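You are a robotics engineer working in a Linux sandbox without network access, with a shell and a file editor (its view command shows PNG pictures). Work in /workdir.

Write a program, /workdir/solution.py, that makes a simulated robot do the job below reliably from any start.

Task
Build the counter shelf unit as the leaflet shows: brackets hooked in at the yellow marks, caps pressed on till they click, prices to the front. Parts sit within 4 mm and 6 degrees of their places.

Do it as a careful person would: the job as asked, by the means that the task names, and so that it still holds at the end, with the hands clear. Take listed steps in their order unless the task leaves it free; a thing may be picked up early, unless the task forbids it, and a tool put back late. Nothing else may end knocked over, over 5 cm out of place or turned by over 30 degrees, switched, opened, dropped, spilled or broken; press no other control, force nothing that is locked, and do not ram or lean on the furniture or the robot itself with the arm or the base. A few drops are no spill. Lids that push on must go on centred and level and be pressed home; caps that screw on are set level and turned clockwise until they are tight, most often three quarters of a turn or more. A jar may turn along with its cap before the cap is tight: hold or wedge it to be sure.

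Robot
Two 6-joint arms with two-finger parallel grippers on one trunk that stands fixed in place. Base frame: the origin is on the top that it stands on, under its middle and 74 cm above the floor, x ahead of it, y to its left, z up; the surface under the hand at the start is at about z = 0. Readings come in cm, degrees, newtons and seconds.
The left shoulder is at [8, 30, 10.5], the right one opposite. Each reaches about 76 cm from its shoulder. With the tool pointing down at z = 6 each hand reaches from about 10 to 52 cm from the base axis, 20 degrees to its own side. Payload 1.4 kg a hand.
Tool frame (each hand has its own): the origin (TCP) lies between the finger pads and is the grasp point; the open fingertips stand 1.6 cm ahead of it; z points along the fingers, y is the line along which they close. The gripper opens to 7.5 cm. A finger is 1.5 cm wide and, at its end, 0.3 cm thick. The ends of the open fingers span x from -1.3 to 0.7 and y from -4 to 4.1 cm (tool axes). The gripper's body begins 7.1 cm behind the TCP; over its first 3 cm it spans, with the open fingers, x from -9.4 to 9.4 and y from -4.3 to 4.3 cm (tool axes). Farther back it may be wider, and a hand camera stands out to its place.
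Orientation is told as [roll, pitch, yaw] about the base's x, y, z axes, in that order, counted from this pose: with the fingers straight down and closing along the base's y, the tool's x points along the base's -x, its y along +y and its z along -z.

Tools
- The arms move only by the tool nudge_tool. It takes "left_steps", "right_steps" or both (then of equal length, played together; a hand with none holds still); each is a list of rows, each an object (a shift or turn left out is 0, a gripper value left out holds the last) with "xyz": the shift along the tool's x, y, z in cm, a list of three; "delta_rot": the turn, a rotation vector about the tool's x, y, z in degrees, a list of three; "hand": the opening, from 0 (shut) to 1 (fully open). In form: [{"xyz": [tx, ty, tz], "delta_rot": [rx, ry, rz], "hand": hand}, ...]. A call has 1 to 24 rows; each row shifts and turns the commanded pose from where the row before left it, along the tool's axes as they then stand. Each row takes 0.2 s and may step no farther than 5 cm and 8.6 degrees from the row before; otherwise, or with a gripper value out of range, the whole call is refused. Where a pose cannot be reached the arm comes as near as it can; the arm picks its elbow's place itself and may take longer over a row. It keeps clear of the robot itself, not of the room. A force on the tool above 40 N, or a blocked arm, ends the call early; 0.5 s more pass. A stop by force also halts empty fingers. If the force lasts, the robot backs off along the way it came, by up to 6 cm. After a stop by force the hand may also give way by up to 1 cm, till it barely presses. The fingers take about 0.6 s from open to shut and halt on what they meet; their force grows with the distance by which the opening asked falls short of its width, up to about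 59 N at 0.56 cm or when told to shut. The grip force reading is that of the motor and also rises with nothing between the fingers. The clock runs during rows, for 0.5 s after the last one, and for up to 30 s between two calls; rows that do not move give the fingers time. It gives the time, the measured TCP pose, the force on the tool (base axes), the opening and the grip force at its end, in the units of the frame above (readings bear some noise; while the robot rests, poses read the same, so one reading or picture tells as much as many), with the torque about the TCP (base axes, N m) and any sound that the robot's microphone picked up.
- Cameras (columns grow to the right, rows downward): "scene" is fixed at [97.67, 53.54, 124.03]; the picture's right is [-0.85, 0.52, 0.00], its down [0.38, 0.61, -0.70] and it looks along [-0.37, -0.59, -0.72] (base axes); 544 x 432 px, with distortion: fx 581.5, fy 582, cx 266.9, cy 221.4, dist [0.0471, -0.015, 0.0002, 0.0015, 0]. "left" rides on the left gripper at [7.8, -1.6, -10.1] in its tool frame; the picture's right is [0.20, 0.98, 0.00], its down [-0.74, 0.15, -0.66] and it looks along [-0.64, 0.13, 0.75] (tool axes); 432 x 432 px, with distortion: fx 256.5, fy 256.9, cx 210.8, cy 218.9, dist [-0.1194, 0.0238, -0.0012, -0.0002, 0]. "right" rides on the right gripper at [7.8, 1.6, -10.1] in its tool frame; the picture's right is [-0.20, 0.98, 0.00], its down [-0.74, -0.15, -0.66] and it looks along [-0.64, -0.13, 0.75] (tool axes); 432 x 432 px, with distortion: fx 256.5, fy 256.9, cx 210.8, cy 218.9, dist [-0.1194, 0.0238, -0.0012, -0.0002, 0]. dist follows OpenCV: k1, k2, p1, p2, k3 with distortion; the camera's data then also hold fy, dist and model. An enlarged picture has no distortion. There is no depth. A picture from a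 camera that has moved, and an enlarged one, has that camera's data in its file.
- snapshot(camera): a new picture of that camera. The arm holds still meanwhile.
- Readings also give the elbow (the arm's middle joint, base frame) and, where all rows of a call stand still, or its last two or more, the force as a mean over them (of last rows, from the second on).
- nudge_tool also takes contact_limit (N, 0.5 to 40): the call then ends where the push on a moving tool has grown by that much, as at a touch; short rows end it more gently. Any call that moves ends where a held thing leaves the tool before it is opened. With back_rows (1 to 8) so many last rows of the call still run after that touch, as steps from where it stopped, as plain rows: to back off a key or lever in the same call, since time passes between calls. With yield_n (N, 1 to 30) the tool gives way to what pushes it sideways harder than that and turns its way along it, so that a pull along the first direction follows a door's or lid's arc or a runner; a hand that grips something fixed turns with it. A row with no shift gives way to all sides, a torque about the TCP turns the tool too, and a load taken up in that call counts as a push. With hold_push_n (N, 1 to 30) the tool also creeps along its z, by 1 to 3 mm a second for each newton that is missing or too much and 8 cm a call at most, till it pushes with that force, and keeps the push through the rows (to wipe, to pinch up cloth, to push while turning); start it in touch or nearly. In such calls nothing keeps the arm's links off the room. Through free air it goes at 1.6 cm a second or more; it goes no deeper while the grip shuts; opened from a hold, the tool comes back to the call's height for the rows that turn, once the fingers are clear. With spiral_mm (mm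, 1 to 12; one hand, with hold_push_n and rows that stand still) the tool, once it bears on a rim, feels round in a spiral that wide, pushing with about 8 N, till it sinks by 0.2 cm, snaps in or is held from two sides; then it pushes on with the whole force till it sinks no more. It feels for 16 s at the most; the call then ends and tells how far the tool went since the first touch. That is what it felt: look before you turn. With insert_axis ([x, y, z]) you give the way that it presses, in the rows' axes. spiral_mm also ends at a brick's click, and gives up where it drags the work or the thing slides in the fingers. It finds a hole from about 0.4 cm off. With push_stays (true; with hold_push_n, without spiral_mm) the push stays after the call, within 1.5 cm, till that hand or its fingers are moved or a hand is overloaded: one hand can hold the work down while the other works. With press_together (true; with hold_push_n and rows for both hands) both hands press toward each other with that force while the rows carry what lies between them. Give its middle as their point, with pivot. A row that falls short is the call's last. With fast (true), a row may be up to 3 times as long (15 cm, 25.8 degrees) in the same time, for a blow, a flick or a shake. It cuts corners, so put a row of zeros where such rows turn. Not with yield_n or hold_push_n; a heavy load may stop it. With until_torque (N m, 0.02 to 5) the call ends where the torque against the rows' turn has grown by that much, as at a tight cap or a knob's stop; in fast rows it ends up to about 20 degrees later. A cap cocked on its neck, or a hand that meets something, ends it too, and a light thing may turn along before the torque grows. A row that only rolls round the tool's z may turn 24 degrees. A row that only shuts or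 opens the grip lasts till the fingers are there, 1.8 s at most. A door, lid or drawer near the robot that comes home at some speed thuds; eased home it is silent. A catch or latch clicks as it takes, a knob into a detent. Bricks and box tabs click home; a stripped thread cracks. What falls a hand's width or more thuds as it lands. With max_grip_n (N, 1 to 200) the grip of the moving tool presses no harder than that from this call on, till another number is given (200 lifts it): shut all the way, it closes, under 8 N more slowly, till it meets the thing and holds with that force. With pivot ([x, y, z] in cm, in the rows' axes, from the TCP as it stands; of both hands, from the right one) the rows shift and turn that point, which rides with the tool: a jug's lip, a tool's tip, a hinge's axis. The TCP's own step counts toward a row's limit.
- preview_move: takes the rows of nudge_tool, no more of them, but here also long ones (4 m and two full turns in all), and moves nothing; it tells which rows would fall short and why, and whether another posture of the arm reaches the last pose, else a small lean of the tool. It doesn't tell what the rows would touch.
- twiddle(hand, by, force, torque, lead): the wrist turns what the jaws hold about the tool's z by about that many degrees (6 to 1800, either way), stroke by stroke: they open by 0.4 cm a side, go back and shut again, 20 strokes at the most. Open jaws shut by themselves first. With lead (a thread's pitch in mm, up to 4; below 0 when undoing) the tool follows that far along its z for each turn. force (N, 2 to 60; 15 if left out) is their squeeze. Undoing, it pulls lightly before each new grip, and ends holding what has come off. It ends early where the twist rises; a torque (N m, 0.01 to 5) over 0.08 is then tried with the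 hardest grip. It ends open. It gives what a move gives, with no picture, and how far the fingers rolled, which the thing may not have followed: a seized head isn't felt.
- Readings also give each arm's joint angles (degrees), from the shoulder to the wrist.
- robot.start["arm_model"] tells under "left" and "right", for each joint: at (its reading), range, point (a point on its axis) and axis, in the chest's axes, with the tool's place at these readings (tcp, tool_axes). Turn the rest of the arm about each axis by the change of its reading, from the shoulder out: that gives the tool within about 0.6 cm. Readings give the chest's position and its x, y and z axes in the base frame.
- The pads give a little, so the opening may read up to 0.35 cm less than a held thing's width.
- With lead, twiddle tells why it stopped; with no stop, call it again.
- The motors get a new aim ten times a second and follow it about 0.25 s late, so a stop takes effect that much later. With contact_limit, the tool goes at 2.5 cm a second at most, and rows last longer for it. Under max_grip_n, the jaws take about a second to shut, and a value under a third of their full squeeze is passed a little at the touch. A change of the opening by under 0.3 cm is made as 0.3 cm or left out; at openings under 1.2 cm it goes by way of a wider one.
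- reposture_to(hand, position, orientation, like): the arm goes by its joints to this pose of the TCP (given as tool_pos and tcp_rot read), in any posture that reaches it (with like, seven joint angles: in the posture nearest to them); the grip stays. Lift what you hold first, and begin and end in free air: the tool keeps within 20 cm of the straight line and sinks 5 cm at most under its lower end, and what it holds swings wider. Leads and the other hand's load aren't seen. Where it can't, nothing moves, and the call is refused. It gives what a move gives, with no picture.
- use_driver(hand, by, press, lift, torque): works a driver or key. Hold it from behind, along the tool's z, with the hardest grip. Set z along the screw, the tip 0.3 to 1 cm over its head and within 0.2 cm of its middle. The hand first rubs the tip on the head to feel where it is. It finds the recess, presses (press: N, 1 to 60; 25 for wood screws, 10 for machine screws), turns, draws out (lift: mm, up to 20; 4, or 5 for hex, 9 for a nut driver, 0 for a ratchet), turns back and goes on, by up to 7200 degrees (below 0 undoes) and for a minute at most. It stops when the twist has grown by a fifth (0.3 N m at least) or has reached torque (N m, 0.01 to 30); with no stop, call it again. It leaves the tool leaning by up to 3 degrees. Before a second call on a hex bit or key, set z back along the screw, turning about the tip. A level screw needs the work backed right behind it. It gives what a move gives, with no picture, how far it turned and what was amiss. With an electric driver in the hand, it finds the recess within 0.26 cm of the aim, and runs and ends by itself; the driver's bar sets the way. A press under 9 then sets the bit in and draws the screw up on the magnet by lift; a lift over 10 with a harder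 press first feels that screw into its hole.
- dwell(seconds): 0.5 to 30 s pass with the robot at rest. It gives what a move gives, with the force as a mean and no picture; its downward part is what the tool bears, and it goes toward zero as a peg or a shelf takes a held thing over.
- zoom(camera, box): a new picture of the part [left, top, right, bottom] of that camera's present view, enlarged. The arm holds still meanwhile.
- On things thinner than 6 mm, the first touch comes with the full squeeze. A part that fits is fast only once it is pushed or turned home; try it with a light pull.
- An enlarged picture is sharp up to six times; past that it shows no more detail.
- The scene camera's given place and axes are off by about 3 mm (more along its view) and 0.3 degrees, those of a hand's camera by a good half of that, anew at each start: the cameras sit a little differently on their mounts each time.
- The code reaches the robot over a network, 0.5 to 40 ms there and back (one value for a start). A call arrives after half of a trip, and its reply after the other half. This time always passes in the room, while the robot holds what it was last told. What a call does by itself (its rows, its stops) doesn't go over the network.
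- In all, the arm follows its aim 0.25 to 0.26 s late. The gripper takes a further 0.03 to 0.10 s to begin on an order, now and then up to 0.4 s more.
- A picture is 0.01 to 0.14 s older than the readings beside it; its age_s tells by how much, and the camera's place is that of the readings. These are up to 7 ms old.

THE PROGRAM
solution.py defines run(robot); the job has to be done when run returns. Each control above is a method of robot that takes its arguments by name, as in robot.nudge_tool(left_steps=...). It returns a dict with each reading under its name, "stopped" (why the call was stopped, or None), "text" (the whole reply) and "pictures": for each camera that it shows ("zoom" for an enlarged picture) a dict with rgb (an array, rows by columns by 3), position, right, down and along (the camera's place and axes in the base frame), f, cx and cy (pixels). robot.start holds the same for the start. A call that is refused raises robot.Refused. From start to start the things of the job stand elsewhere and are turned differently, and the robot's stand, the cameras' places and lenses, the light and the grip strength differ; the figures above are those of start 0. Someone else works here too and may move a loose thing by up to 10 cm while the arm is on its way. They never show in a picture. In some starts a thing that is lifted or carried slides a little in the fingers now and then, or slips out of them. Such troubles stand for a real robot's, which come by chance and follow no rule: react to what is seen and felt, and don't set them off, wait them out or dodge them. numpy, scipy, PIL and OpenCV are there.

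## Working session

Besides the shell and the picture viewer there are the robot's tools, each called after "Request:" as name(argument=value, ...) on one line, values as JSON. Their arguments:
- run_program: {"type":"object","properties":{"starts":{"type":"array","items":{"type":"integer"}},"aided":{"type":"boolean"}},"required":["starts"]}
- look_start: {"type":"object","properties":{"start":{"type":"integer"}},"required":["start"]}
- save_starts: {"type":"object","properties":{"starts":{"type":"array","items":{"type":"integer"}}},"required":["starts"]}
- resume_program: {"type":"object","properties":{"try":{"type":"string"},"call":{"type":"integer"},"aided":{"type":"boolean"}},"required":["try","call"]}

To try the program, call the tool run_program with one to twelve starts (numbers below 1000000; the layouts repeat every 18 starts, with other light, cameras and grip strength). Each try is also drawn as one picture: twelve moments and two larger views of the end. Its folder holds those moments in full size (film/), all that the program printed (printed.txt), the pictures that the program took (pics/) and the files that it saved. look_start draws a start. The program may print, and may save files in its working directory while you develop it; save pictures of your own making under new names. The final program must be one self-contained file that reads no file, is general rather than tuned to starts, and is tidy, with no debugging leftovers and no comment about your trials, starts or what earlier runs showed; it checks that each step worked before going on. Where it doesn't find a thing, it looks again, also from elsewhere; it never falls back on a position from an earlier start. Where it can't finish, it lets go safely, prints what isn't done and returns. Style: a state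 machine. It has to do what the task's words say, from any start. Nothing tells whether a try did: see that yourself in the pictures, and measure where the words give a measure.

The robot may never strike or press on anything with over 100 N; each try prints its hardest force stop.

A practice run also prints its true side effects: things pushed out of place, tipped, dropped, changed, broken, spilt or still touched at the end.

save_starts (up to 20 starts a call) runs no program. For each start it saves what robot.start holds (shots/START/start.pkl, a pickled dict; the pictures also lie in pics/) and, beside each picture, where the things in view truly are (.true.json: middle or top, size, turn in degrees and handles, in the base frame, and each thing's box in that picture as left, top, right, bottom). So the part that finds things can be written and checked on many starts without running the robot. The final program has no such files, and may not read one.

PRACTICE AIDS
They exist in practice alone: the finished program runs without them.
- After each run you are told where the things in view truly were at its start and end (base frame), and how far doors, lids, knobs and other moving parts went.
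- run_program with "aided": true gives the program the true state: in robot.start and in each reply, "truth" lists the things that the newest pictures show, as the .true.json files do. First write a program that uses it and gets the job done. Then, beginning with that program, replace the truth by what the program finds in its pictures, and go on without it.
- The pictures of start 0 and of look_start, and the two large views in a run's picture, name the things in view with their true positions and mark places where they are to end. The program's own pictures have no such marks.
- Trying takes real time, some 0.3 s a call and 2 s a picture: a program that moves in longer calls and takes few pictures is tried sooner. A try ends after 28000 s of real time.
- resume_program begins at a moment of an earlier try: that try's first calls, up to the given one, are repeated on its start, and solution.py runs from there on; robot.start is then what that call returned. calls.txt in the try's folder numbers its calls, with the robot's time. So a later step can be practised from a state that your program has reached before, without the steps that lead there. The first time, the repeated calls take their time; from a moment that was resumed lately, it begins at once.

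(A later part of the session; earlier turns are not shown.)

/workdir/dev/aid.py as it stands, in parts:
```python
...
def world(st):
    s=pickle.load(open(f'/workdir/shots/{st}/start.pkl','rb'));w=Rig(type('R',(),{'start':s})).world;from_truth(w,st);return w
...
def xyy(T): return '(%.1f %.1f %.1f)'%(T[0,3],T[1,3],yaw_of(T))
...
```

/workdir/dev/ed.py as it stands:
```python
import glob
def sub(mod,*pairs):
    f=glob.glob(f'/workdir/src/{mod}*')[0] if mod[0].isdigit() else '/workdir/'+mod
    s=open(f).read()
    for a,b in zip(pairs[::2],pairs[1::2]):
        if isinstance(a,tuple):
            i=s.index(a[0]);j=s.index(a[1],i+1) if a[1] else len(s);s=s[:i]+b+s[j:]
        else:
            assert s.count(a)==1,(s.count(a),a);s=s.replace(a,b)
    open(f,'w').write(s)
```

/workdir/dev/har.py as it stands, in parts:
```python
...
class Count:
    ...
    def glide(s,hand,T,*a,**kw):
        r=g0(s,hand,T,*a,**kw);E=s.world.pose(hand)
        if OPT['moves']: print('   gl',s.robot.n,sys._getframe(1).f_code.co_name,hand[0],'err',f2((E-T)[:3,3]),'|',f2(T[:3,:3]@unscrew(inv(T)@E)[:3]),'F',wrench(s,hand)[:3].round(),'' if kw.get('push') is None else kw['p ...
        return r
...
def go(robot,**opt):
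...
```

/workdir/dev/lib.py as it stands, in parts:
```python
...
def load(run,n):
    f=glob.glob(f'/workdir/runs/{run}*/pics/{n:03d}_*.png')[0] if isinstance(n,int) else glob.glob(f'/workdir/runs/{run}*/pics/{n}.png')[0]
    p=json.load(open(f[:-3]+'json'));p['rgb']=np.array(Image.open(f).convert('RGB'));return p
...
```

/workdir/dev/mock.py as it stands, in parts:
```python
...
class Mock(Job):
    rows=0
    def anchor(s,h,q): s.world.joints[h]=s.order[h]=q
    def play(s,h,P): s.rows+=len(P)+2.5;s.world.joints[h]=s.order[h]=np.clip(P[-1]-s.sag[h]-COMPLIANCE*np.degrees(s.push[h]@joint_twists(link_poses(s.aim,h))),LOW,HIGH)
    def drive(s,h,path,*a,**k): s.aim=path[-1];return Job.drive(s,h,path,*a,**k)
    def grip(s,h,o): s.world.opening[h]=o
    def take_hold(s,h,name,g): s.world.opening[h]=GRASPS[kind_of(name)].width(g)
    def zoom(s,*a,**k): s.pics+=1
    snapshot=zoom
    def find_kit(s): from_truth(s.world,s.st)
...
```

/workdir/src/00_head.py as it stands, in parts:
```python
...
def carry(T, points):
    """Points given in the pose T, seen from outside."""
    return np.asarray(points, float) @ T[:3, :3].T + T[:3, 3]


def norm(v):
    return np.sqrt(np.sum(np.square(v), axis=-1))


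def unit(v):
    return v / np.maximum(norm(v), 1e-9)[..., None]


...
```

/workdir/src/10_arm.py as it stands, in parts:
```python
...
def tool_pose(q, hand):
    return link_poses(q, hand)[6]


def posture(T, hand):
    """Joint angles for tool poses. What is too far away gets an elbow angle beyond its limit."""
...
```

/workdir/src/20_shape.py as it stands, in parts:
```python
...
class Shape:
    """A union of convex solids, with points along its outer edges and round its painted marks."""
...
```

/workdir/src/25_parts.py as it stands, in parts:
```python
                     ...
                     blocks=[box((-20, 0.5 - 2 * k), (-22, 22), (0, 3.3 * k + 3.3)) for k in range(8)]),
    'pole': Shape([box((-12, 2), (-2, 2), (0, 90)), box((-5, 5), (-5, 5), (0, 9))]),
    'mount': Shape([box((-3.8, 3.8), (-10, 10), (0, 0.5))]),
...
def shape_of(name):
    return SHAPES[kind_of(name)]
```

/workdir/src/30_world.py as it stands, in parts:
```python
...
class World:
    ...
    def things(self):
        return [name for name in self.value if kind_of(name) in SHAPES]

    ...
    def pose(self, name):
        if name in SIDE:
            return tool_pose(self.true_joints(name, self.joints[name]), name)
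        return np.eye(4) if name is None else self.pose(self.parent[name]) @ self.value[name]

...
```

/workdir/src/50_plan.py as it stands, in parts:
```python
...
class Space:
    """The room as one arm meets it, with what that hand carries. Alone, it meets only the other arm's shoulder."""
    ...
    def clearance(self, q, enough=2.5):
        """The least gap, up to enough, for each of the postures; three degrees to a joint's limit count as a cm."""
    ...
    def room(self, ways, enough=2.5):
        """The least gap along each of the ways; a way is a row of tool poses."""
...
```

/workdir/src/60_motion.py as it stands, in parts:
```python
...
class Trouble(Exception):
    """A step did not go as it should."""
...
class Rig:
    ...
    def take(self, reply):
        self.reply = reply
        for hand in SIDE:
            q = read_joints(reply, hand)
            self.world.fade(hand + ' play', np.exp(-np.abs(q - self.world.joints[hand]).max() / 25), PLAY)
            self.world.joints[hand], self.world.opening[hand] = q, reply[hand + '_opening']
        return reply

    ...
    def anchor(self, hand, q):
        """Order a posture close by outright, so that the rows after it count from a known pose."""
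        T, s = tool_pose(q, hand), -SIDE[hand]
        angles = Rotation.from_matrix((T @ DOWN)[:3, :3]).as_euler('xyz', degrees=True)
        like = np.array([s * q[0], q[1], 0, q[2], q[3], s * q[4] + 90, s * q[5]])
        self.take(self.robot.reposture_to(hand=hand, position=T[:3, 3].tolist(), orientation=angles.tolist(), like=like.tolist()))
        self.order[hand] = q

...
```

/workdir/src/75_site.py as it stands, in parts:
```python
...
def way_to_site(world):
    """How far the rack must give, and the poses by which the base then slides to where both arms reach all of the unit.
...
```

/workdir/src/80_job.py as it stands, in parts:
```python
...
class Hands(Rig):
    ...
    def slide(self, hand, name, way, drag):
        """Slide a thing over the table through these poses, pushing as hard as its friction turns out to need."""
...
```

```bash
cd /workdir && python - <<'E'
import sys;sys.path.insert(0,'dev')
from ed import sub
sub('70',"(90, 270), range(-30, 31, 15))),\n    'rack'","(90, 270), range(-60, 61, 10))),\n    'rack'")
sub('60',"def force_at(",'''def softness(hand, poses, direction):
    """How far the tool gives way in each of the poses, in cm for a newton along the direction."""
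    moves = tool_pose(posture(poses, hand)[..., None, :] + np.r_[np.zeros((1, 6)), np.eye(6)], hand)[..., :3, 3] @ direction
    return np.degrees((moves[..., 1:] - moves[..., :1]) ** 2 @ COMPLIANCE)


def force_at(''')
sub('80',("            room = np.minimum.accumulate","        _, hand, grasp, count = max"),'''            room = np.minimum.accumulate([GRASPS[name].room(self.world, hand, name, [T], poses)[0] for T in way])
            give = DRAG[name] * softness(hand, np.array(way)[:, None] @ poses, unit((way[-1] - way[0])[:3, 3]))
            fine = (room > 0.6) & (np.maximum.accumulate(give) < 5.5)
            merit = fine.sum(0) + (0.4 * room * fine - 0.3 * give * fine).sum(0) / fine.sum(0).clip(1)
            options.append((merit.max(), hand, poses[merit.argmax()], fine.sum(0)[merit.argmax()]))
''',"def slide(self, hand, name, way, drag):","def slide(self, hand, name, way):","world, shape = self.world, shape_of(name)\n","world, shape, drag = self.world, shape_of(name), DRAG[name]\n",
"way[1:], 4)","way[1:])","way[1:count], 9)","way[1:count])","PRESS = {","DRAG = {'base': 14, 'rack': 4}\nPRESS = {")
E
cat > dev/t6.py <<'E'
from mock import *
for st in map(int,sys.argv[1:]):
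    job=Mock(type('R',(),{'start':pickle.load(open(f'/workdir/shots/{st}/start.pkl','rb')),'Refused':KeyError}));job.st=st;job.pics=0;state=job.survey;log=''
    s0=job.slider
    def sl(name,way,poses):
        global log
        r=s0(name,way,poses);G=GRASPS[name]
        if name=='base': log+=' %s %s %d/%d'%(r[0][0],G.rows[np.abs(G.poses-r[1]).sum((1,2)).argmin()][[1,4,5]],r[2],len(way))
        else: log+=' shove %.0f'%norm((way[-1]-way[0])[:3,3])
        return r
    job.slider=sl
    try:
        while state!=job.pick: state=state()
    except Trouble as e: log+=str(e)
    print(st,log,xyy(job.world.pose('base')),flush=True)
E
cd dev; (python t6.py 0 1 2 3 4 & python t6.py 5 9 12 13 6; wait)
```

```text
Traceback (most recent call last):
  File "/workdir/dev/t6.py", line 13, in <module>
    while state!=job.pick: state=state()
                                 ~~~~~^^
  File "/workdir/src/80_job.py", line 122, in survey
    self.align(self.zoom('scene', corners_of(world, names)), self.kit())
    ~~~~~~~~~~^^^^^^^^^^^^^^^^^^^^^^^^^^^^^^^^^^^^^^^^^^^^^^^^^^^^^^^^^^
  File "/workdir/src/80_job.py", line 30, in align
    hand = view.camera.split()[0]
           ^^^^^^^^^^^
AttributeError: 'NoneType' object has no attribute 'camera'
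Traceback (most recent call last):
  File "/workdir/dev/t6.py", line 13, in <module>
    while state!=job.pick: state=state()
                                 ~~~~~^^
  File "/workdir/src/80_job.py", line 122, in survey
    self.align(self.zoom('scene', corners_of(world, names)), self.kit())
    ~~~~~~~~~~^^^^^^^^^^^^^^^^^^^^^^^^^^^^^^^^^^^^^^^^^^^^^^^^^^^^^^^^^^
  File "/workdir/src/80_job.py", line 30, in align
    hand = view.camera.split()[0]
           ^^^^^^^^^^^
AttributeError: 'NoneType' object has no attribute 'camera'
```

```bash
cd /workdir/dev; sed -i 's/^    snapshot=zoom/    snapshot=zoom\n    def align(s,*a,**k): return True/' mock.py; (python t6.py 0 1 2 3 4 & python t6.py 5 9 12 13 6; wait)
```

```text
0  shove 8 l [ 12. 270.  60.] 18/20 r [-4. 90. 50.] 4/4 (17.0 -0.0 0.0)
5  shove 12 r [ -4. 270.  40.] 2/20 r [ -8. 270.  40.] 3/19 r [ 12.  90. -30.] 9/17 l [  4. 270.  60.] 9/9 (17.0 0.0 -0.0)
9  shove 6 l [  4. 270.  60.] 15/15 (17.0 0.0 -0.0)
12  shove 12 r [ 12.  90. -30.] 10/18 l [  4. 270.  60.] 9/9 (17.0 0.0 -0.0)
13  shove 8 l [ 12. 270.  60.] 18/20 r [-4. 90. 40.] 4/4 (17.0 -0.0 0.0)
6  shove 12 r [ 12.  90. -30.] 10/18 l [  4. 270.  60.] 9/9 (17.0 0.0 -0.0)
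1  shove 5 r [  8.  90. -10.] 12/26 l [ 12. 270.  60.] 13/15 r [-4. 90. 50.] 4/4 (17.0 -0.0 0.0)
2  shove 6 l [ 12. 270.  60.] 15/17 l [  4. 270.  60.] 4/4 (17.0 0.0 -0.0)
3  shove 12 r [ -4. 270.  40.] 2/20 r [ -8. 270.  40.] 3/19 r [ 12.  90. -30.] 9/17 l [  4. 270.  60.] 9/9 (17.0 0.0 -0.0)
4  shove 6 l [ 12. 270.  60.] 17/19 r [-4. 90. 40.] 4/4 (17.0 -0.0 0.0)
```

```bash
cd /workdir && cat > sol <<'E'
#!/bin/bash
# usage: sol 'options' ['extra code']
cat > /workdir/solution.py <<F
import sys;sys.path.insert(0,'/workdir/dev')
from har import *
$2
def run(robot):
    sys.stdout=open('log.txt','w',1)
    go(robot,$1)
F
E
cat > lg <<'E'
#!/bin/bash
# usage: lg [run]  prints the log
d=$(ls -d /workdir/runs/${1}* | tail -1); echo $d; cut -c1-220 $d/log.txt
E
chmod +x sol lg; ./sol "resume=('021_start12',50)"
```

```text
(no output)
```

Request:
resume_program(try="021_start12", call=50, aided=true)

```text
start 12: the program ran to its end; ended at 120 s after 21 calls; force stops 0; side effects: su base is still touched; picture: runs/024_start12/film.png
truly, at the start (base frame, cm): shelf unit base middle [22.8, -36.5, 2.6], turned 90.0 degrees; slotted upright middle [33.5, -1.8, 13.9], turned 90.0 degrees; slotted upright middle [23.5, -1.8, 13.9], turned 90.0 degrees; back panel middle [31.5, -18.9, 3.9], turned 180.0 degrees; back panel middle [31.5, -15.6, 3.9], turned 180.0 degrees; back panel middle [31.5, -12.3, 3.9], turned 180.0 degrees; shelf bracket middle [40.9, -48.2, 3.5], turned 90.0 degrees; shelf bracket middle [40.9, -44.0, 3.5], turned 90.0 degrees; small shelf middle [31.5, -71.7, 2.3], turned 180.0 degrees; price rail middle [31.5, -9.0, 1.7], turned -180.0 degrees; shelf bracket middle [40.9, -39.8, 3.5], turned 90.0 degrees; shelf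 bracket middle [40.9, -35.6, 3.5], turned 90.0 degrees; small shelf middle [31.5, -59.3, 2.3], turned -180.0 degrees; price rail middle [31.5, -5.8, 1.7], turned -180.0 degrees; post cap middle [42.9, -30.0, 1.3], turned 90.0 degrees; post cap middle [38.9, -25.5, 1.3], turned 90.0 degrees
truly, at the end (base frame, cm): shelf unit base middle [20.1, -18.7, 2.6], turned 90.0 degrees; slotted upright middle [44.8, -1.2, 13.9], turned 94.0 degrees; slotted upright middle [34.9, -2.0, 13.9], turned 94.0 degrees; back panel middle [44.1, -18.5, 3.9], turned -176.0 degrees; back panel middle [43.8, -15.2, 3.9], turned -176.0 degrees; back panel middle [43.6, -11.9, 3.9], turned -176.0 degrees; shelf bracket middle [40.9, -48.2, 3.5], turned 90.0 degrees; shelf bracket middle [40.9, -44.0, 3.5], turned 90.0 degrees; small shelf middle [31.5, -71.7, 2.3], turned 180.0 degrees; price rail middle [43.4, -8.6, 1.7], turned -176.0 degrees; shelf bracket middle [40.9, -39.8, 3.5], turned 90.0 degrees; shelf bracket middle [40.9, -35.6, 3.5], turned 90.0 degrees; small shelf middle [31.5, -59.3, 2.3], turned -180.0 degrees; price rail middle [43.1, -5.4, 1.7], turned -176.0 degrees; post cap middle [42.9, -30.0, 1.3], turned 90.0 degrees; post cap middle [38.9, -25.5, 1.3], turned 90.0 degrees
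```

```bash
cd /workdir && ./lg
```

```text
/workdir/runs/024_start12
resumed /workdir/runs/021_start12/c50_5_movebase.pkl 87.3 87.2
== 50 move_base ['upright 1'] t87
  reach right base [ -6.24  12.     3.7    0.    90.   -30.  ] [ 60.   1. 135.  70.  15. -27.]
  see 54 base 0.99 moved 0.08 -0.08 0.02 0.04 0.01 -0.02
   gl 55 settle r err 0.03 -0.12 0.08 | -0.44 0.50 0.19 F [ 0.  0. -0.] 
   gl 56 settle r err -0.02 -0.11 -0.01 | 0.20 0.12 0.15 F [-1.  0. -0.] 
  see 57 base 0.98 moved 0.42 0.42 0.25 0.02 0.12 0.01
   gl 58 reach r err -0.19 0.05 -0.10 | 0.09 -0.03 0.17 F [-1.  0. -0.] 
  grip 59 right 4.5 54.1
   gl 60 slide r err -0.22 -0.99 0.04 | -2.04 1.40 1.64 F [  6. -15.   0.] [-7.6 11.8 -0.1]
   gl 61 slide r err -0.13 0.03 -0.00 | 0.01 1.18 0.84 F [  2. -12.   1.] [-1.6 13.5  0. ]
   gl 62 slide r err -0.16 -0.75 0.02 | -1.65 1.43 1.16 F [  3. -17.  -1.] [-3.6 14.5  0. ]
   gl 63 slide r err -0.37 -0.83 0.06 | -1.67 1.36 1.08 F [  1. -18.  -0.] [-0.4 16.1  0. ]
   gl 64 slide r err -0.23 -0.62 0.11 | -1.34 1.10 1.00 F [  1. -18.   0.] [ 0.9 17.2  0. ]
   gl 65 slide r err -0.31 -0.42 0.17 | -0.43 1.25 0.52 F [  1. -18.  -0.] [ 0.2 18.   0. ]
   gl 66 slide r err -0.29 -0.25 0.21 | -0.22 0.98 0.92 F [ -0. -18.   0.] [ 1.5 18.6  0. ]
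   gl 67 slide r err -0.40 -0.15 0.28 | -0.12 1.68 0.18 F [  4. -17.   1.] [-3.1 18.6  0. ]
   gl 68 slide r err -0.11 -0.52 0.29 | -0.45 1.16 1.27 F [ -1. -20.   1.] [ 3.  18.8  0. ]
   gl 69 slide r err -0.45 -0.15 0.35 | 0.32 1.60 -1.01 F [  6. -14.   0.] [-3.5 14.3  0. ]
   gl 70 slide r err 0.54 0.14 0.34 | 0.10 0.13 4.47 F [-15.  -6.  -0.] [17.6  6.9  0. ]
  ! 71 None ["right hand out of reach, approached as far as the arm can: row 8 (row 8: the arm would meet the robot's body; short by 0.4 cm and 2.0 degrees)"]
FAILED [('move_base', 177), ('slide', 98), ('glide', 31), ('glide', 126), ('drive', 117), ('play', 92), ('send', 81)] Trouble('the right arm stopped: out of reach')
```

```bash
cd /workdir && python - <<'E'
import sys;sys.path.insert(0,'dev')
from ed import sub
sub('60',("        self.take(self.robot.nudge_tool","    def play"),'''        reply = self.take(self.robot.nudge_tool(**{hand + '_steps': rows}))
        if reply['stopped'] or 'out of reach' in reply['text']:
            self.order[hand], self.push[hand] = self.world.joints[hand], np.zeros(6)
            if not reply['stopped']:
                self.anchor(hand, self.world.joints[hand] + self.sag[hand])
            raise Trouble(f'the {hand} arm stopped: {reply["stopped"] or "out of reach"}')

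''')
sub('80',("        for k, goal in enumerate(way):","                push = np.mean"),'''        for goal in way:
            for _ in range(6):
                moves = carry(goal, feet) - carry(world.pose(name), feet)
                if norm(moves).max() < 1.0:
                    break
''',"DRAG = {'base': 14,","DRAG = {'base': 17,","np.maximum.accumulate(give) < 5.5","np.maximum.accumulate(give) < 6.7",".max() < 1.2:",".max() < 1.5:")
E
```

```text
(no output)
```

Request:
resume_program(try="021_start12", call=50, aided=true)

```text
start 12: the program ran to its end; ended at 166 s after 43 calls; force stops 0; side effects: su base is still touched; picture: runs/025_start12/film.png
truly, at the start (base frame, cm): shelf unit base middle [22.8, -36.5, 2.6], turned 90.0 degrees; slotted upright middle [33.5, -1.8, 13.9], turned 90.0 degrees; slotted upright middle [23.5, -1.8, 13.9], turned 90.0 degrees; back panel middle [31.5, -18.9, 3.9], turned 180.0 degrees; back panel middle [31.5, -15.6, 3.9], turned 180.0 degrees; back panel middle [31.5, -12.3, 3.9], turned 180.0 degrees; shelf bracket middle [40.9, -48.2, 3.5], turned 90.0 degrees; shelf bracket middle [40.9, -44.0, 3.5], turned 90.0 degrees; small shelf middle [31.5, -71.7, 2.3], turned 180.0 degrees; price rail middle [31.5, -9.0, 1.7], turned -180.0 degrees; shelf bracket middle [40.9, -39.8, 3.5], turned 90.0 degrees; shelf bracket middle [40.9, -35.6, 3.5], turned 90.0 degrees; small shelf middle [31.5, -59.3, 2.3], turned -180.0 degrees; price rail middle [31.5, -5.8, 1.7], turned -180.0 degrees; post cap middle [42.9, -30.0, 1.3], turned 90.0 degrees; post cap middle [38.9, -25.5, 1.3], turned 90.0 degrees
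truly, at the end (base frame, cm): shelf unit base middle [19.3, -4.0, 2.6], turned 89.0 degrees; slotted upright middle [44.8, -1.2, 13.9], turned 94.0 degrees; slotted upright middle [34.9, -2.0, 13.9], turned 94.0 degrees; back panel middle [44.1, -18.5, 3.9], turned -176.0 degrees; back panel middle [43.8, -15.2, 3.9], turned -176.0 degrees; back panel middle [43.6, -11.9, 3.9], turned -176.0 degrees; shelf bracket middle [40.9, -48.2, 3.5], turned 90.0 degrees; shelf bracket middle [40.9, -44.0, 3.5], turned 90.0 degrees; small shelf middle [31.5, -71.7, 2.3], turned 180.0 degrees; price rail middle [43.4, -8.6, 1.7], turned -176.0 degrees; shelf bracket middle [40.9, -39.8, 3.5], turned 90.0 degrees; shelf bracket middle [40.9, -35.6, 3.5], turned 90.0 degrees; small shelf middle [31.5, -59.3, 2.3], turned -180.0 degrees; price rail middle [43.1, -5.4, 1.7], turned -176.0 degrees; post cap middle [42.9, -30.0, 1.3], turned 90.0 degrees; post cap middle [38.9, -25.5, 1.3], turned 90.0 degrees
```

```bash
cd /workdir && ./lg | tail -n +9
```

```text
   gl 58 reach r err -0.15 -0.03 -0.09 | 0.08 0.13 0.09 F [0. 0. 0.] 
  grip 59 right 4.5 53.7
   gl 60 slide r err -0.25 -0.56 -0.00 | -0.59 1.31 0.72 F [  8. -16.   0.] [-8.8 14.6 -0.3]
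   gl 61 slide r err -0.15 -0.45 -0.02 | -0.77 1.24 0.65 F [  3. -18.  -0.] [-2.4 17.2  0. ]
   gl 62 slide r err -0.11 -0.31 0.00 | -0.66 1.09 0.63 F [ -1. -18.   5.] [ 0.2 18.1  0. ]
   gl 63 slide r err -0.19 -0.35 0.05 | -0.42 1.00 0.85 F [  1. -18.   1.] [-0.1 18.5  0. ]
   gl 64 slide r err -0.20 -0.27 0.11 | -0.56 1.08 0.27 F [  1. -17.   0.] [ 0.2 18.9  0. ]
   gl 65 slide r err -0.12 -0.26 0.13 | -0.14 1.00 0.48 F [  1. -18.   1.] [ 1.2 19.3  0. ]
   gl 66 slide r err -0.44 0.14 0.22 | 0.37 1.56 0.45 F [  3. -19.   0.] [-3.7 19.3  0. ]
   gl 67 slide r err 0.00 -0.01 0.24 | 0.37 0.98 1.01 F [ -2. -18.  -0.] [ 3.3 18.9  0. ]
   gl 68 let_go r err 0.06 -0.40 0.24 | -1.21 0.16 0.05 F [2. 5. 2.] 
   gl 70 let_go r err 0.17 1.67 -1.49 | 4.68 -0.90 0.07 F [0. 0. 1.] 
  see 72 base 0.99 moved 0.13 0.32 -1.08 -0.38 -1.08 0.00
== 72 move_base ['upright 1'] t120
  reach left base [ -6.24   4.     3.7    0.   270.    60.  ] [-77.  11. 132. -23.  11.   6.]
  see 80 base 0.95 moved -0.12 -0.49 0.11 0.01 0.00 -0.01
   gl 81 settle l err -0.06 0.03 0.08 | 0.19 0.18 -0.19 F [-0. -0.  0.] 
  see 82 left camera 0.76 0.49 0.80 moved -0.08 0.01 -0.65 0.03 -0.00 0.28
  see 82 base 0.97 moved -0.10 -0.06 -0.09 0.06 -0.05 0.01
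   gl 83 reach l err -0.04 0.03 -0.08 | 0.06 -0.11 0.03 F [-0. -0. -0.] 
  grip 84 left 4.5 54.0
   gl 85 slide l err -0.45 0.39 -0.53 | 0.94 0.53 0.26 F [ -4. -14.   4.] [ 0.8 17.  -0.3]
   gl 86 slide l err -0.17 -0.17 -0.38 | -0.07 0.14 0.77 F [ -6. -15.   1.] [ 3.9 15.9  0. ]
   gl 87 slide l err -0.41 -0.10 -0.42 | 0.51 0.65 -0.21 F [ -1. -18.   1.] [ 0.8 16.5  0. ]
   gl 88 slide l err -0.20 -0.09 -0.29 | 0.26 0.37 0.51 F [ -9. -16.   3.] [ 3.1 16.5  0. ]
   gl 89 slide l err -0.35 -0.02 -0.16 | 0.14 1.00 -0.61 F [ -0. -12.   3.] [-2.6 16.6  0. ]
   gl 90 slide l err -0.05 0.12 -0.21 | 0.35 0.59 0.25 F [ -3. -16.   3.] [ 2.9 16.6  0. ]
   gl 91 slide l err -0.47 -0.19 0.13 | -0.68 1.55 -0.17 F [  3. -14.   4.] [-7. 15.  0.]
  ! 92 None ["left hand out of reach, approached as far as the arm can: row 3 (row 3: the arm would meet the robot's body; short by 1.1 cm and 3.0 degrees)"]
FAILED [('move_base', 177), ('slide', 98), ('glide', 31), ('glide', 128), ('drive', 119), ('play', 94), ('send', 83)] Trouble('the left arm stopped: out of reach')
```

```bash
cd /workdir && ./sol "resume=('021_start12',50),first=test,stop=lambda j,s:True" "
import re
def test(job):
    w=job.world;h='left'
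    for z in (4,10,18,26,34,45):
      for y,yaw,pitch in ((0,-90,60),(3,-90,10),(12,-90,60),(20,-90,30),(-8,-90,70)):
        T=at(17,y,z)@turn(2,yaw)@turn(1,-pitch)@DOWN
        if joint_margin(posture(T,h))<2: continue
        O=tool_pose(job.order[h],h);P=[O,at(0,0,8)@T if joint_margin(posture(at(0,0,8)@T,h))>2 else T,T]+[at(-1.*k)@T for k in range(1,22)]
        rows=[unscrew(inv(a)@b).tolist() for a,b in zip(P,P[1:])]
        r=job.robot.robot.preview_move(left_steps=[{'delta_rot':s[:3],'xyz':s[3:]} for s in rows])
        m=re.search(r'row (\d+): ([^;]*); short by ([\d.]+) cm',r['text'])
        if not m: print(z,y,pitch,r['text'][:300]);continue
        k=int(m[1]);c,rad=place_balls(arm_balls(h,w.opening[h]),link_poses(posture(at(float(m[3]))@P[k],h),h));d=norm(c[:,:2])-rad;i=d.argmin();j=(c[:,0]-rad+100*(c[:,1]>22)).argmin()
        print(z,y,pitch,'x',f2(P[k][0,3]+float(m[3])),m[2][-22:],'| gap to axis',f2(d[i]),'ball',f2(c[i]),rad[i],'| min x',f2(c[j]-(rad[j],0,0)))
"
```

```text
(no output)
```

Request:
resume_program(try="021_start12", call=50, aided=true)

```text
start 12: the program ran to its end; ended at 88 s after 22 calls; force stops 0; side effects: none; picture: runs/026_start12/film.png
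truly, at the start (base frame, cm): shelf unit base middle [22.8, -36.5, 2.6], turned 90.0 degrees; slotted upright middle [33.5, -1.8, 13.9], turned 90.0 degrees; slotted upright middle [23.5, -1.8, 13.9], turned 90.0 degrees; back panel middle [31.5, -18.9, 3.9], turned 180.0 degrees; back panel middle [31.5, -15.6, 3.9], turned 180.0 degrees; back panel middle [31.5, -12.3, 3.9], turned 180.0 degrees; shelf bracket middle [40.9, -48.2, 3.5], turned 90.0 degrees; shelf bracket middle [40.9, -44.0, 3.5], turned 90.0 degrees; small shelf middle [31.5, -71.7, 2.3], turned 180.0 degrees; price rail middle [31.5, -9.0, 1.7], turned -180.0 degrees; shelf bracket middle [40.9, -39.8, 3.5], turned 90.0 degrees; shelf bracket middle [40.9, -35.6, 3.5], turned 90.0 degrees; small shelf middle [31.5, -59.3, 2.3], turned -180.0 degrees; price rail middle [31.5, -5.8, 1.7], turned -180.0 degrees; post cap middle [42.9, -30.0, 1.3], turned 90.0 degrees; post cap middle [38.9, -25.5, 1.3], turned 90.0 degrees
truly, at the end (base frame, cm): shelf unit base middle [22.8, -36.5, 2.6], turned 90.0 degrees; slotted upright middle [44.8, -1.2, 13.9], turned 94.0 degrees; slotted upright middle [34.9, -2.0, 13.9], turned 94.0 degrees; back panel middle [44.1, -18.5, 3.9], turned -176.0 degrees; back panel middle [43.8, -15.2, 3.9], turned -176.0 degrees; back panel middle [43.6, -11.9, 3.9], turned -176.0 degrees; shelf bracket middle [40.9, -48.2, 3.5], turned 90.0 degrees; shelf bracket middle [40.9, -44.0, 3.5], turned 90.0 degrees; small shelf middle [31.5, -71.7, 2.3], turned 180.0 degrees; price rail middle [43.4, -8.6, 1.7], turned -176.0 degrees; shelf bracket middle [40.9, -39.8, 3.5], turned 90.0 degrees; shelf bracket middle [40.9, -35.6, 3.5], turned 90.0 degrees; small shelf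 middle [31.5, -59.3, 2.3], turned -180.0 degrees; price rail middle [43.1, -5.4, 1.7], turned -176.0 degrees; post cap middle [42.9, -30.0, 1.3], turned 90.0 degrees; post cap middle [38.9, -25.5, 1.3], turned 90.0 degrees
```

```bash
cd /workdir && ./lg | head -50
```

```text
/workdir/runs/026_start12
resumed /workdir/runs/021_start12/c50_5_movebase.pkl 87.3 87.2
4 0 60 x 6.70  meet the robot's body | gap to axis 2.72 ball 3.30 2.38 15.07 1.35 | min x 1.95 3.73 12.74
4 3 10 x 6.50  meet the robot's body | gap to axis 2.01 ball 3.10 -1.29 12.47 1.35 | min x 1.75 1.37 12.01
4 12 60 x 25.90  meet the robot's body | gap to axis 25.35 ball 22.50 14.38 23.07 1.35 | min x 21.15 15.73 20.74
4 20 30 x 14.30  meet the robot's body | gap to axis 18.45 ball 10.90 16.53 14.78 1.35 | min x 9.55 21.20 12.08
4 -8 70 x 7.00  meet the robot's body | gap to axis 2.39 ball 3.60 -1.00 6.98 1.35 | min x 2.25 -3.73 14.49
10 0 60 x 4.30  meet the robot's body | gap to axis 1.20 ball 0.90 2.38 21.07 1.35 | min x -0.45 2.38 21.07
10 3 10 x 3.60  meet the robot's body | gap to axis -0.04 ball 0.20 -1.29 18.47 1.35 | min x -1.15 1.37 18.01
10 12 60 x 14.90  meet the robot's body | gap to axis 17.06 ball 11.50 14.38 21.07 1.35 | min x 10.15 14.38 21.07
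10 20 30 x 31.20 (1 is at the shoulder) | gap to axis 25.79 ball 5.97 28.98 36.84 3.8 | min x 26.45 16.53 28.78
10 -8 70 x 4.50  meet the robot's body | gap to axis 0.13 ball 1.10 -1.00 12.98 1.35 | min x -0.25 -3.73 20.49
18 0 60 x 0.50  meet the robot's body | gap to axis 0.06 ball -0.60 0.13 18.77 0.55 | min x -4.25 6.38 22.15
18 3 10 x 0.10  meet the robot's body | gap to axis -2.58 ball 0.10 0.51 29.23 3.1 | min x -4.65 1.37 26.01
18 12 60 x 36.90 (1 is at the shoulder) | gap to axis 26.08 ball 7.97 29.63 10.50 4.6 | min x 32.15 14.38 37.07
18 20 30 x 31.20 (1 is at the shoulder) | gap to axis 25.79 ball 5.97 28.98 36.84 3.8 | min x 26.45 16.53 28.78
18 -8 70 x 1.70  meet the robot's body | gap to axis -1.33 ball 1.70 0.48 25.77 3.1 | min x -3.05 -3.73 28.49
26 0 60 x -2.30  meet the robot's body | gap to axis 0.01 ball -0.15 1.26 36.42 1.25 | min x -7.23 8.70 44.20
26 12 60 x 39.80 (1 is at the shoulder) | gap to axis 26.11 ball 7.97 29.66 10.50 4.6 | min x 34.65 14.45 44.50
26 -8 70 x -1.00  meet the robot's body | gap to axis -1.99 ball -1.00 0.48 33.77 3.1 | min x -5.75 -3.73 36.49
34 0 60 every row is in reach
34 12 60 x 39.80 (1 is at the shoulder) | gap to axis 26.11 ball 7.97 29.66 10.50 4.6 | min x 34.65 14.45 44.50
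34 -8 70 every row is in reach
45 -8 70 every row is in reach
== 50 move_base ['upright 1'] t87
```

```bash
cd /workdir && python - <<'E'
import sys;sys.path.insert(0,'dev')
from ed import sub
sub('60',("def softness(","def force_at("),'''def strained(hand, poses, force):
    """The postures to order, so that the tool in each of these poses pushes with that force."""
    q = posture(poses, hand)
    work = tool_pose(q[:, None] + np.r_[np.zeros((1, 6)), np.eye(6)], hand)[..., :3, 3] @ force
    return q + COMPLIANCE * np.degrees(work[:, 1:] - work[:, :1])


''')
sub('70',"for y in range(-12, 13, 4)]","for y in (-11.5, -8, -4, 0, 4, 8, 11.5)]")
sub('75',"def way_to_site(world):","def way_to_site(world, rack_home):","SHAPES['rack'], rack) > -2.5","SHAPES['rack'], rack_home) > -2.5")
sub('80',("        options = []\n        for hand in SIDE:","        _, hand, grasp, count = max"),'''        world, options = self.world, []
        forces = DRAG[name] * unit(np.diff([T[:3, 3] for T in way], axis=0))
        for hand in SIDE:
            body = Space(world, hand, ignore=set(world.things()) - {'pole'}, alone=True, floor=-10)
            room = np.array([GRASPS[name].room(world, hand, name, [T], poses)[0] for T in way])
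            orders = np.array([strained(hand, T @ poses, force) for T, force in zip(way, [forces[0], *forces])])
            give = norm((tool_pose(orders, hand) - np.array(way)[:, None] @ poses)[..., :3, 3])
            fine = np.minimum.accumulate((room > 0.6) & (give < 7) & [body.clearance(q) > 0.2 for q in orders])
            merit = fine.sum(0) + ((0.4 * room - 0.3 * give) * fine).sum(0) / fine.sum(0).clip(1)
            options.append((merit.max(), hand, poses[merit.argmax()], fine.sum(0)[merit.argmax()]))
''',"shift, _ = way_to_site(world)","shift, _ = way_to_site(world, self.rack_home)","way_to_site(world)[1]","way_to_site(world, self.rack_home)[1]")
sub('50',"ignore=(), alone=False):\n        self.hand = hand","ignore=(), alone=False, floor=0):\n        self.hand, self.floor = hand, floor","centres[..., 2] - radii, enough","centres[..., 2] - radii - self.floor, enough")
E
cd dev; (python t6.py 0 1 2 3 4 & python t6.py 9 12 13 ; wait)
```

```text
9  shove 6 r [  4.  90. -30.] 7/15no hand can slide the base (20.0 -17.7 -0.0)
Still running in the background as job /tmp/bash_jobs.1000/ca113ac52f69 (pid 4258).
```

```bash
kill -- -$(cat /tmp/bash_jobs.1000/ca113ac52f69/pid); cd /workdir/dev; cat > t7.py <<'E'
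from aid import *
w=world(9);home=w.pose('rack');w.value['rack']=home@at(6);w.value['base']=at(20,-17.7)
way=[w.pose('base')]+way_to_site(w,home)[1];print([xyy(T) for T in way])
forces=17*unit(np.diff([T[:3,3] for T in way],axis=0));G=GRASPS['base'];hand='left'
body=Space(w,hand,ignore=set(w.things())-{'pole'},alone=True,floor=-10)
for r in ((4,270,60),(11.5,270,60),(4,270,30),(11.5,270,20),(11.5,270,0),(-4,270,30)):
    k=np.abs(G.rows[:,[1,4,5]]-r).sum(1).argmin();P=G.poses[[k]]
    o=np.array([strained(hand,T@P,f)[0] for T,f in zip(way,[forces[0],*forces])])
    print(r,'room',np.array([G.room(w,hand,'base',[T],P)[0][0] for T in way]),'\n give',norm((tool_pose(o,hand)-np.array(way)@P)[:,:3,3]),'\n body',body.clearance(o),o[0].round(),o[-1].round())
E
timeout 60 python t7.py
```

```text
['(20.0 -17.7 0.0)', '(20.0 -15.4 0.0)', '(20.0 -13.2 0.0)', '(20.0 -11.0 0.0)', '(20.0 -8.8 0.0)', '(20.0 -6.6 0.0)', '(19.0 -4.4 0.0)', '(18.5 -2.2 0.0)', '(17.0 0.0 0.0)']
(4, 270, 60) room [0.86 0.86 0.86 0.86 0.86 0.86 0.86 0.86 0.86] 
 give [9.09 9.04 8.96 8.85 8.7  8.49 9.13 8.63 8.54] 
 body [ 1.96  1.83  1.71  1.59  1.51  1.59 -0.48  0.56  1.05] [-75.  10. 139. -11.  11.   7.] [-71. -41. 172.   7.  23.   8.]
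(11.5, 270, 60) room [0.86 0.86 0.86 0.86 0.86 0.86 0.74 0.51 0.36] 
 give [8.8  8.62 8.38 8.06 7.62 7.05 7.79 6.51 6.72] 
 body [ 1.54  1.55  1.64  1.85  2.26  1.64  0.85  0.79 -1.09] [-71.  -5. 155. -11.  14.   9.] [-50. -74. 172.  45.  38.  21.]
(4, 270, 30) room [2.24 2.5  2.5  2.5  2.5  2.5  2.   1.51 0.68] 
 give [10.5  10.56 10.6  10.6  10.58 10.53 10.75 10.75 10.18] 
 body [ 1.98  1.85  1.73  1.61  1.54  1.43 -1.08 -0.81 -1.89] [-78.  23. 103.  48.   3.  10.] [-79. -17. 143.  45.  12.   9.]
(11.5, 270, 20) room [ 2.5   2.5   2.5   2.5   2.5   2.5   2.5   1.48 -1.09] 
 give [10.52 10.54 10.54 10.5  10.43 10.33 10.65 10.54 10.05] 
 body [ 1.69  1.57  1.44  1.32  1.27  1.05 -1.07 -1.9  -2.44] [-76.  15. 110.  59.   1.  12.] [-75. -26. 146.  63.  10.  13.]
(11.5, 270, 0) room [2.5  2.5  2.5  2.5  2.5  2.5  2.15 1.73 0.71] 
 give [ 9.44  9.56  9.65  9.72  9.77  9.79  9.96 10.08  9.53] 
 body [ 0.53  1.48  1.73  1.61  1.48  1.35 -0.22  1.44 -0.24] [-78.  34.  83.  86.  -3.  11.] [-79.  -4. 131.  75.   5.  10.]
(-4, 270, 30) room [-4.94 -3.02 -1.04  1.01  2.5   2.5   2.06  1.51  0.11] 
 give [10.08 10.24 10.36 10.46 10.53 10.58 10.7  10.84 10.29] 
 body [-0.18  2.24  2.5   2.04  1.93  1.81 -1.32 -0.86 -3.23] [-80.  40.  75.  58.   3.   8.] [-83.   2. 128.  42.  11.   6.]
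```

```bash
cd /workdir && ls runs/025_start12/*.pkl; ./sol "resume=('025_start12',72),first=test,stop=lambda j,s:True,moves=False" "
def test(job):
    w=job.world;hand='left';G=GRASPS['base'];grasp=G.poses[np.abs(G.rows[:,[1,4,5]]-(4,270,60)).sum(1).argmin()]
    job.rest('right');job.reach(hand,'base',grasp);job.take_hold(hand,'base',grasp)
    T=w.pose(hand);p=(T@PAD)[:3,3]
    def rep(tag):
        O=tool_pose(job.order[hand],hand);M=tool_pose(w.joints[hand],hand);print(tag,'lag',f2((O-M)[:3,3]),f2(norm(unscrew(inv(M)@O)[:3])),(job.order[hand]-w.joints[hand]).round(1),'moved',f2((w.pose(hand)-T)[:3,3]),wrench(job,hand)[:3])
    for d in ((0,0,-1),(0,-.6,-.8),(0,-.87,-.5)):
      try:
        for f in (10,14,16,18,20,22,25,28,32):
          if f*abs(d[1])>17+.5*f*abs(d[2]): break
          job.glide(hand,T,push=force_at(p,np.array(d)*f),pace=0.02);rep(f)
      except Trouble as e: print(f,e)
      job.glide(hand,T)
    for f in (10,20,30):
      r=job.take(job.robot.nudge_tool(left_steps=[{}]*24,hold_push_n=f,insert_axis=(T[:3,:3].T@-UP).tolist()));print(f,r['stopped'],wrench(job,hand),'moved',f2((w.pose(hand)-T)[:3,3]),r['time_s'])
"
```

```text
runs/025_start12/c50_1_movebase.pkl
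runs/025_start12/c72_2_movebase.pkl
```

Request:
resume_program(try="025_start12", call=72, aided=true)

```text
start 12: the program ran to its end; ended at 220 s after 41 calls; force stops 1, the hardest at 43 N; side effects: su base is still touched; picture: runs/027_start12/film.png
truly, at the start (base frame, cm): shelf unit base middle [22.8, -36.5, 2.6], turned 90.0 degrees; slotted upright middle [33.5, -1.8, 13.9], turned 90.0 degrees; slotted upright middle [23.5, -1.8, 13.9], turned 90.0 degrees; back panel middle [31.5, -18.9, 3.9], turned 180.0 degrees; back panel middle [31.5, -15.6, 3.9], turned 180.0 degrees; back panel middle [31.5, -12.3, 3.9], turned 180.0 degrees; shelf bracket middle [40.9, -48.2, 3.5], turned 90.0 degrees; shelf bracket middle [40.9, -44.0, 3.5], turned 90.0 degrees; small shelf middle [31.5, -71.7, 2.3], turned 180.0 degrees; price rail middle [31.5, -9.0, 1.7], turned -180.0 degrees; shelf bracket middle [40.9, -39.8, 3.5], turned 90.0 degrees; shelf bracket middle [40.9, -35.6, 3.5], turned 90.0 degrees; small shelf middle [31.5, -59.3, 2.3], turned -180.0 degrees; price rail middle [31.5, -5.8, 1.7], turned -180.0 degrees; post cap middle [42.9, -30.0, 1.3], turned 90.0 degrees; post cap middle [38.9, -25.5, 1.3], turned 90.0 degrees
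truly, at the end (base frame, cm): shelf unit base middle [20.1, -18.7, 2.6], turned 90.0 degrees; slotted upright middle [44.8, -1.2, 13.9], turned 94.0 degrees; slotted upright middle [34.9, -2.0, 13.9], turned 94.0 degrees; back panel middle [44.1, -18.5, 3.9], turned -176.0 degrees; back panel middle [43.8, -15.2, 3.9], turned -176.0 degrees; back panel middle [43.6, -11.9, 3.9], turned -176.0 degrees; shelf bracket middle [40.9, -48.2, 3.5], turned 90.0 degrees; shelf bracket middle [40.9, -44.0, 3.5], turned 90.0 degrees; small shelf middle [31.5, -71.7, 2.3], turned 180.0 degrees; price rail middle [43.4, -8.6, 1.7], turned -176.0 degrees; shelf bracket middle [40.9, -39.8, 3.5], turned 90.0 degrees; shelf bracket middle [40.9, -35.6, 3.5], turned 90.0 degrees; small shelf middle [31.5, -59.3, 2.3], turned -180.0 degrees; price rail middle [43.1, -5.4, 1.7], turned -176.0 degrees; post cap middle [42.9, -30.0, 1.3], turned 90.0 degrees; post cap middle [38.9, -25.5, 1.3], turned 90.0 degrees
```

```bash
cd /workdir && ./lg | head -60
```

```text
/workdir/runs/027_start12
resumed /workdir/runs/025_start12/c72_2_movebase.pkl 119.9 119.8
  reach left base [ -6.24   4.     3.7    0.   270.    60.  ] [-77.  11. 132. -23.  11.   6.]
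  see 79 base 0.96 moved -0.11 -0.46 0.10 0.01 0.00 -0.00
  see 83 left camera 0.86 0.88 moved -0.04 -0.06 -0.11 -0.05 -0.03 0.01
  see 83 base 0.96 moved -0.02 -0.15 0.21 -0.03 0.02 0.02
  grip 85 left 4.5 54.2
10 lag -0.31 4.27 -6.62 14.38 [ 0.2  3.4  2.2  8.9 -0.9  0.5] moved -0.34 0.12 -0.21 [-1.6  3.9 11.8]
14 lag -0.50 6.34 -8.80 19.82 [ 0.3  4.5  3.2 12.1 -1.4  0.8] moved -0.49 0.26 -0.41 [-2.5  4.3 14.5]
16 lag -0.59 7.47 -9.85 22.70 [ 0.4  5.2  3.7 13.8 -1.5  0.9] moved -0.59 0.30 -0.46 [-2.1  5.4 17.4]
18 lag -0.63 8.65 -10.69 25.38 [ 0.5  5.6  4.3 15.6 -1.8  1.1] moved -0.74 0.33 -0.66 [-0.5  5.2 18.6]
20 lag -0.78 9.68 -11.17 27.76 [ 0.4  5.9  4.4 17.5 -2.2  1.1] moved -0.80 0.57 -1.13 [-3.1  1.5 19.3]
  ! 91 stopped in row 21 (left hand): the arm was blocked; the commanded pose is now the measured one []
22 the left arm stopped: stopped in row 21 (left hand): the arm was blocked; the commanded pose is now the measured one
10 lag -0.05 1.14 -3.00 5.10 [ 0.1  2.4  0.7  2.  -0.1  0.4] moved -0.39 -0.00 -0.09 [-1.7  8.7  9.9]
14 lag -0.15 1.76 -4.16 7.27 [ 0.1  3.2  1.1  3.  -0.1  0.5] moved -0.50 -0.02 -0.15 [-1.2 13.6 14.4]
16 lag -0.22 2.07 -4.74 8.41 [ 0.1  3.7  1.2  3.6 -0.1  0.5] moved -0.53 -0.02 -0.17 [-1.  13.4 15.5]
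18 lag -0.27 2.37 -5.32 9.54 [ 0.1  4.1  1.3  4.2 -0.2  0.6] moved -0.58 0.00 -0.17 [-1.4 12.  17.3]
20 lag -0.36 2.69 -5.88 10.66 [-0.   4.5  1.4  4.7 -0.4  0.7] moved -0.60 0.01 -0.20 [-0.8 12.9 15.2]
22 lag -0.44 3.03 -6.44 11.81 [-0.1  5.   1.6  5.3 -0.3  0.7] moved -0.63 0.01 -0.21 [-0.3 13.9 19.2]
25 lag -0.53 3.52 -7.06 13.21 [-0.1  5.4  1.8  6.1 -0.4  0.7] moved -0.70 0.05 -0.43 [ 0.2 16.3 20.8]
28 lag -0.63 4.04 -7.63 14.51 [-0.2  5.7  2.1  6.8 -0.5  0.8] moved -0.76 0.10 -0.69 [-0.4 18.7 21. ]
32 lag -0.78 4.76 -8.67 16.78 [-0.2  6.6  2.3  7.9 -0.6  0.9] moved -0.83 0.14 -0.72 [-2.8 16.2 25.4]
10 lag -0.02 -0.90 0.29 1.84 [-0.1  1.4 -0.8 -2.2  0.5  0.2] moved -0.26 -0.09 0.02 [-1.6 14.5  7.2]
14 lag -0.16 -1.20 0.40 2.56 [-0.2  1.8 -1.1 -3.   0.8  0.2] moved -0.26 -0.10 0.00 [-0.6 19.  10.6]
16 lag -0.23 -1.32 0.44 2.87 [-0.3  2.  -1.1 -3.5  0.7  0.2] moved -0.26 -0.14 0.01 [-1.1 17.6  9. ]
18 lag -0.32 -1.48 0.48 3.30 [-0.4  2.2 -1.1 -4.2  0.8  0.1] moved -0.24 -0.14 0.03 [-3.  18.4 10.1]
20 lag -0.38 -1.61 0.53 3.65 [-0.5  2.4 -1.2 -4.6  0.9  0.1] moved -0.25 -0.16 0.03 [-0.6 18.9 10.3]
22 lag -0.45 -1.76 0.59 3.97 [-0.6  2.6 -1.3 -5.   0.8  0.1] moved -0.26 -0.17 0.02 [-0.5 20.7  9.5]
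25 lag -0.56 -1.98 0.65 4.52 [-0.7  3.  -1.4 -5.7  1.1  0.1] moved -0.26 -0.18 0.03 [-0.8 24.  13.6]
10 None [-2.6   9.8  10.6   0.32 -0.34  0.35] moved -0.19 -0.03 -0.01 213.0
20 None [-4.9  22.1  18.9   0.38 -0.5   0.68] moved -0.24 -0.07 -0.10 218.4
  ! 113 stopped in row 5 (left hand): the force on the tool passed its limit at 43 N (the readings are from after the stop); the commanded pose is now the measured one []
30 stopped in row 5 (left hand): the force on the tool passed its limit at 43 N (the readings are from after the stop); the commanded pose is now the measured one [-0.8  -3.2  -0.5   0.38 -0.08  0.26] moved -0.19 -0.10 0
== 113 move_base ['upright 1'] t220
```

```bash
cd /workdir && python - <<'E'
import sys;sys.path.insert(0,'dev')
from ed import sub
sub('25',"Shape([box((-12, 2), (-2, 2), (0, 90)), box((-5, 5), (-5, 5), (0, 9))])","Shape([box((-30, x), (-y, y), (0, z)) for x, y, z in ((5.5, 5.5, 5), (3.5, 4, 12), (1, 3, 18), (-1, 3, 90))])")
sub('80',("            give = norm((tool_pose(orders","            options.append((merit"),'''            strain = np.abs(orders - posture(np.array(way)[:, None] @ poses, hand)).max(-1)
            fine = np.minimum.accumulate((room > 0.6) & (strain < MOST_STRAIN) & [body.clearance(q) > 0 for q in orders])
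            merit = fine.sum(0) + ((0.4 * room - 0.1 * strain) * fine).sum(0) / fine.sum(0).clip(1)
''')
sub('60',"SHAKE = ","MOST_STRAIN = 17  # a joint that is held back by much more than this counts as blocked\nSHAKE = ")
sub('dev/t6.py',"while state!=job.pick:","while state!=job.pick and len(log)<200:")
E
cd dev; (timeout 200 python t6.py 0 1 2 3 4 & timeout 200 python t6.py 9 12 13 ; wait)
```

```text
9  shove 6 l [  4. 270.  50.] 15/15 (17.0 0.0 -0.0)
0  shove 8 r [  4.  90. -20.] 18/20 r [11.5 90.  40. ] 4/4 (17.0 -0.0 0.0)
12  shove 12 r [ 11.5  90.  -20. ] 13/19 l [  8. 270.  50.] 7/8no hand can slide the base (16.0 -2.1 -0.0)
13  shove 8 r [ 11.5  90.  -20. ] 15/20 r [11.5 90.  40. ] 6/6 (17.0 -0.0 0.0)
1  shove 5 r [  0.  90. -20.] 8/26 l [ 11.5 270.   40. ] 2/19 l [ 11.5 270.   60. ] 17/18 r [11.5 90.  40. ] 2/2 (17.0 -0.0 0.0)
2  shove 6 l [  8. 270.  50.] 15/17 r [11.5 90.  40. ] 4/4 (17.0 -0.0 0.0)
3  shove 12 r [  0. 270. -20.] 2/21no hand can slide the base (22.0 -40.9 0.0)
4  shove 6 l [ 11.5 270.   60. ] 17/19 r [11.5 90.  40. ] 4/4 (17.0 -0.0 0.0)
```

```bash
cd /workdir && python - <<'E'
import sys;sys.path.insert(0,'dev')
from ed import sub
sub('80',"DRAG = {'base': 17, 'rack': 4}\n","DRAG = {'base': 13, 'rack': 4}\nRELIEF = {'base': 11 * UP, 'rack': 0 * UP}  # the hand bears part of the heavy base's weight\n",
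"for T in way], axis=0))","for T in way], axis=0)) + RELIEF[name]",
"self.glide(hand, goal @ hold, push=push)","self.glide(hand, goal @ hold, push=push + force_at((goal @ hold @ PAD)[:3, 3], RELIEF[name]))")
E
./sol "resume=('021_start12',50)"; cd dev; (timeout 200 python t6.py 0 1 2 3 4 & timeout 200 python t6.py 9 12 13 ; wait)
```

```text
9  shove 6 l [  8. 270.  50.] 15/15 (17.0 0.0 -0.0)
0  shove 8 r [  4.  90. -10.] 20/20 (17.0 -0.0 -0.0)
12  shove 12 r [-11.5 270.   20. ] 4/19 l [ 11.5 270.   50. ] 15/16 l [  8. 270.  50.] 2/2 (14.5 0.0 -0.0)
13  shove 8 r [ 11.5  90.  -10. ] 18/20 l [  8. 270.  50.] 4/4 (17.0 0.0 -0.0)
1  shove 5 r [  8.  90. -10.] 25/26 l [-11.5 270.   40. ] 2/2 (17.0 0.0 -0.0)
2  shove 6 r [ 8. 90.  0.] 17/17 (17.0 -0.0 -0.0)
3  shove 12 r [-11.5 270.   40. ] 6/21 l [ 11.5 270.   50. ] 15/16 l [  8. 270.  50.] 2/2 (14.5 0.0 -0.0)
4  shove 6 r [11.5 90.   0. ] 18/19 l [-11.5 270.   40. ] 2/2 (17.0 0.0 -0.0)
```

Request:
resume_program(try="021_start12", call=50, aided=true)

```text
start 12: the program ran to its end; ended at 153 s after 42 calls; force stops 0; side effects: su base is still touched; picture: runs/028_start12/film.png
truly, at the start (base frame, cm): shelf unit base middle [22.8, -36.5, 2.6], turned 90.0 degrees; slotted upright middle [33.5, -1.8, 13.9], turned 90.0 degrees; slotted upright middle [23.5, -1.8, 13.9], turned 90.0 degrees; back panel middle [31.5, -18.9, 3.9], turned 180.0 degrees; back panel middle [31.5, -15.6, 3.9], turned 180.0 degrees; back panel middle [31.5, -12.3, 3.9], turned 180.0 degrees; shelf bracket middle [40.9, -48.2, 3.5], turned 90.0 degrees; shelf bracket middle [40.9, -44.0, 3.5], turned 90.0 degrees; small shelf middle [31.5, -71.7, 2.3], turned 180.0 degrees; price rail middle [31.5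, -9.0, 1.7], turned -180.0 degrees; shelf bracket middle [40.9, -39.8, 3.5], turned 90.0 degrees; shelf bracket middle [40.9, -35.6, 3.5], turned 90.0 degrees; small shelf middle [31.5, -59.3, 2.3], turned -180.0 degrees; price rail middle [31.5, -5.8, 1.7], turned -180.0 degrees; post cap middle [42.9, -30.0, 1.3], turned 90.0 degrees; post cap middle [38.9, -25.5, 1.3], turned 90.0 degrees
truly, at the end (base frame, cm): shelf unit base middle [18.7, -4.9, 2.6], turned 89.0 degrees; slotted upright middle [44.8, -1.2, 13.9], turned 94.0 degrees; slotted upright middle [34.9, -2.0, 13.9], turned 94.0 degrees; back panel middle [44.1, -18.5, 3.9], turned -176.0 degrees; back panel middle [43.8, -15.2, 3.9], turned -176.0 degrees; back panel middle [43.6, -11.9, 3.9], turned -176.0 degrees; shelf bracket middle [40.9, -48.2, 3.5], turned 90.0 degrees; shelf bracket middle [40.9, -44.0, 3.5], turned 90.0 degrees; small shelf middle [31.5, -71.7, 2.3], turned 180.0 degrees; price rail middle [43.4, -8.6, 1.7], turned -176.0 degrees; shelf bracket middle [40.9, -39.8, 3.5], turned 90.0 degrees; shelf bracket middle [40.9, -35.6, 3.5], turned 90.0 degrees; small shelf middle [31.5, -59.3, 2.3], turned -180.0 degrees; price rail middle [43.1, -5.4, 1.7], turned -176.0 degrees; post cap middle [42.9, -30.0, 1.3], turned 90.0 degrees; post cap middle [38.9, -25.5, 1.3], turned 90.0 degrees
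```

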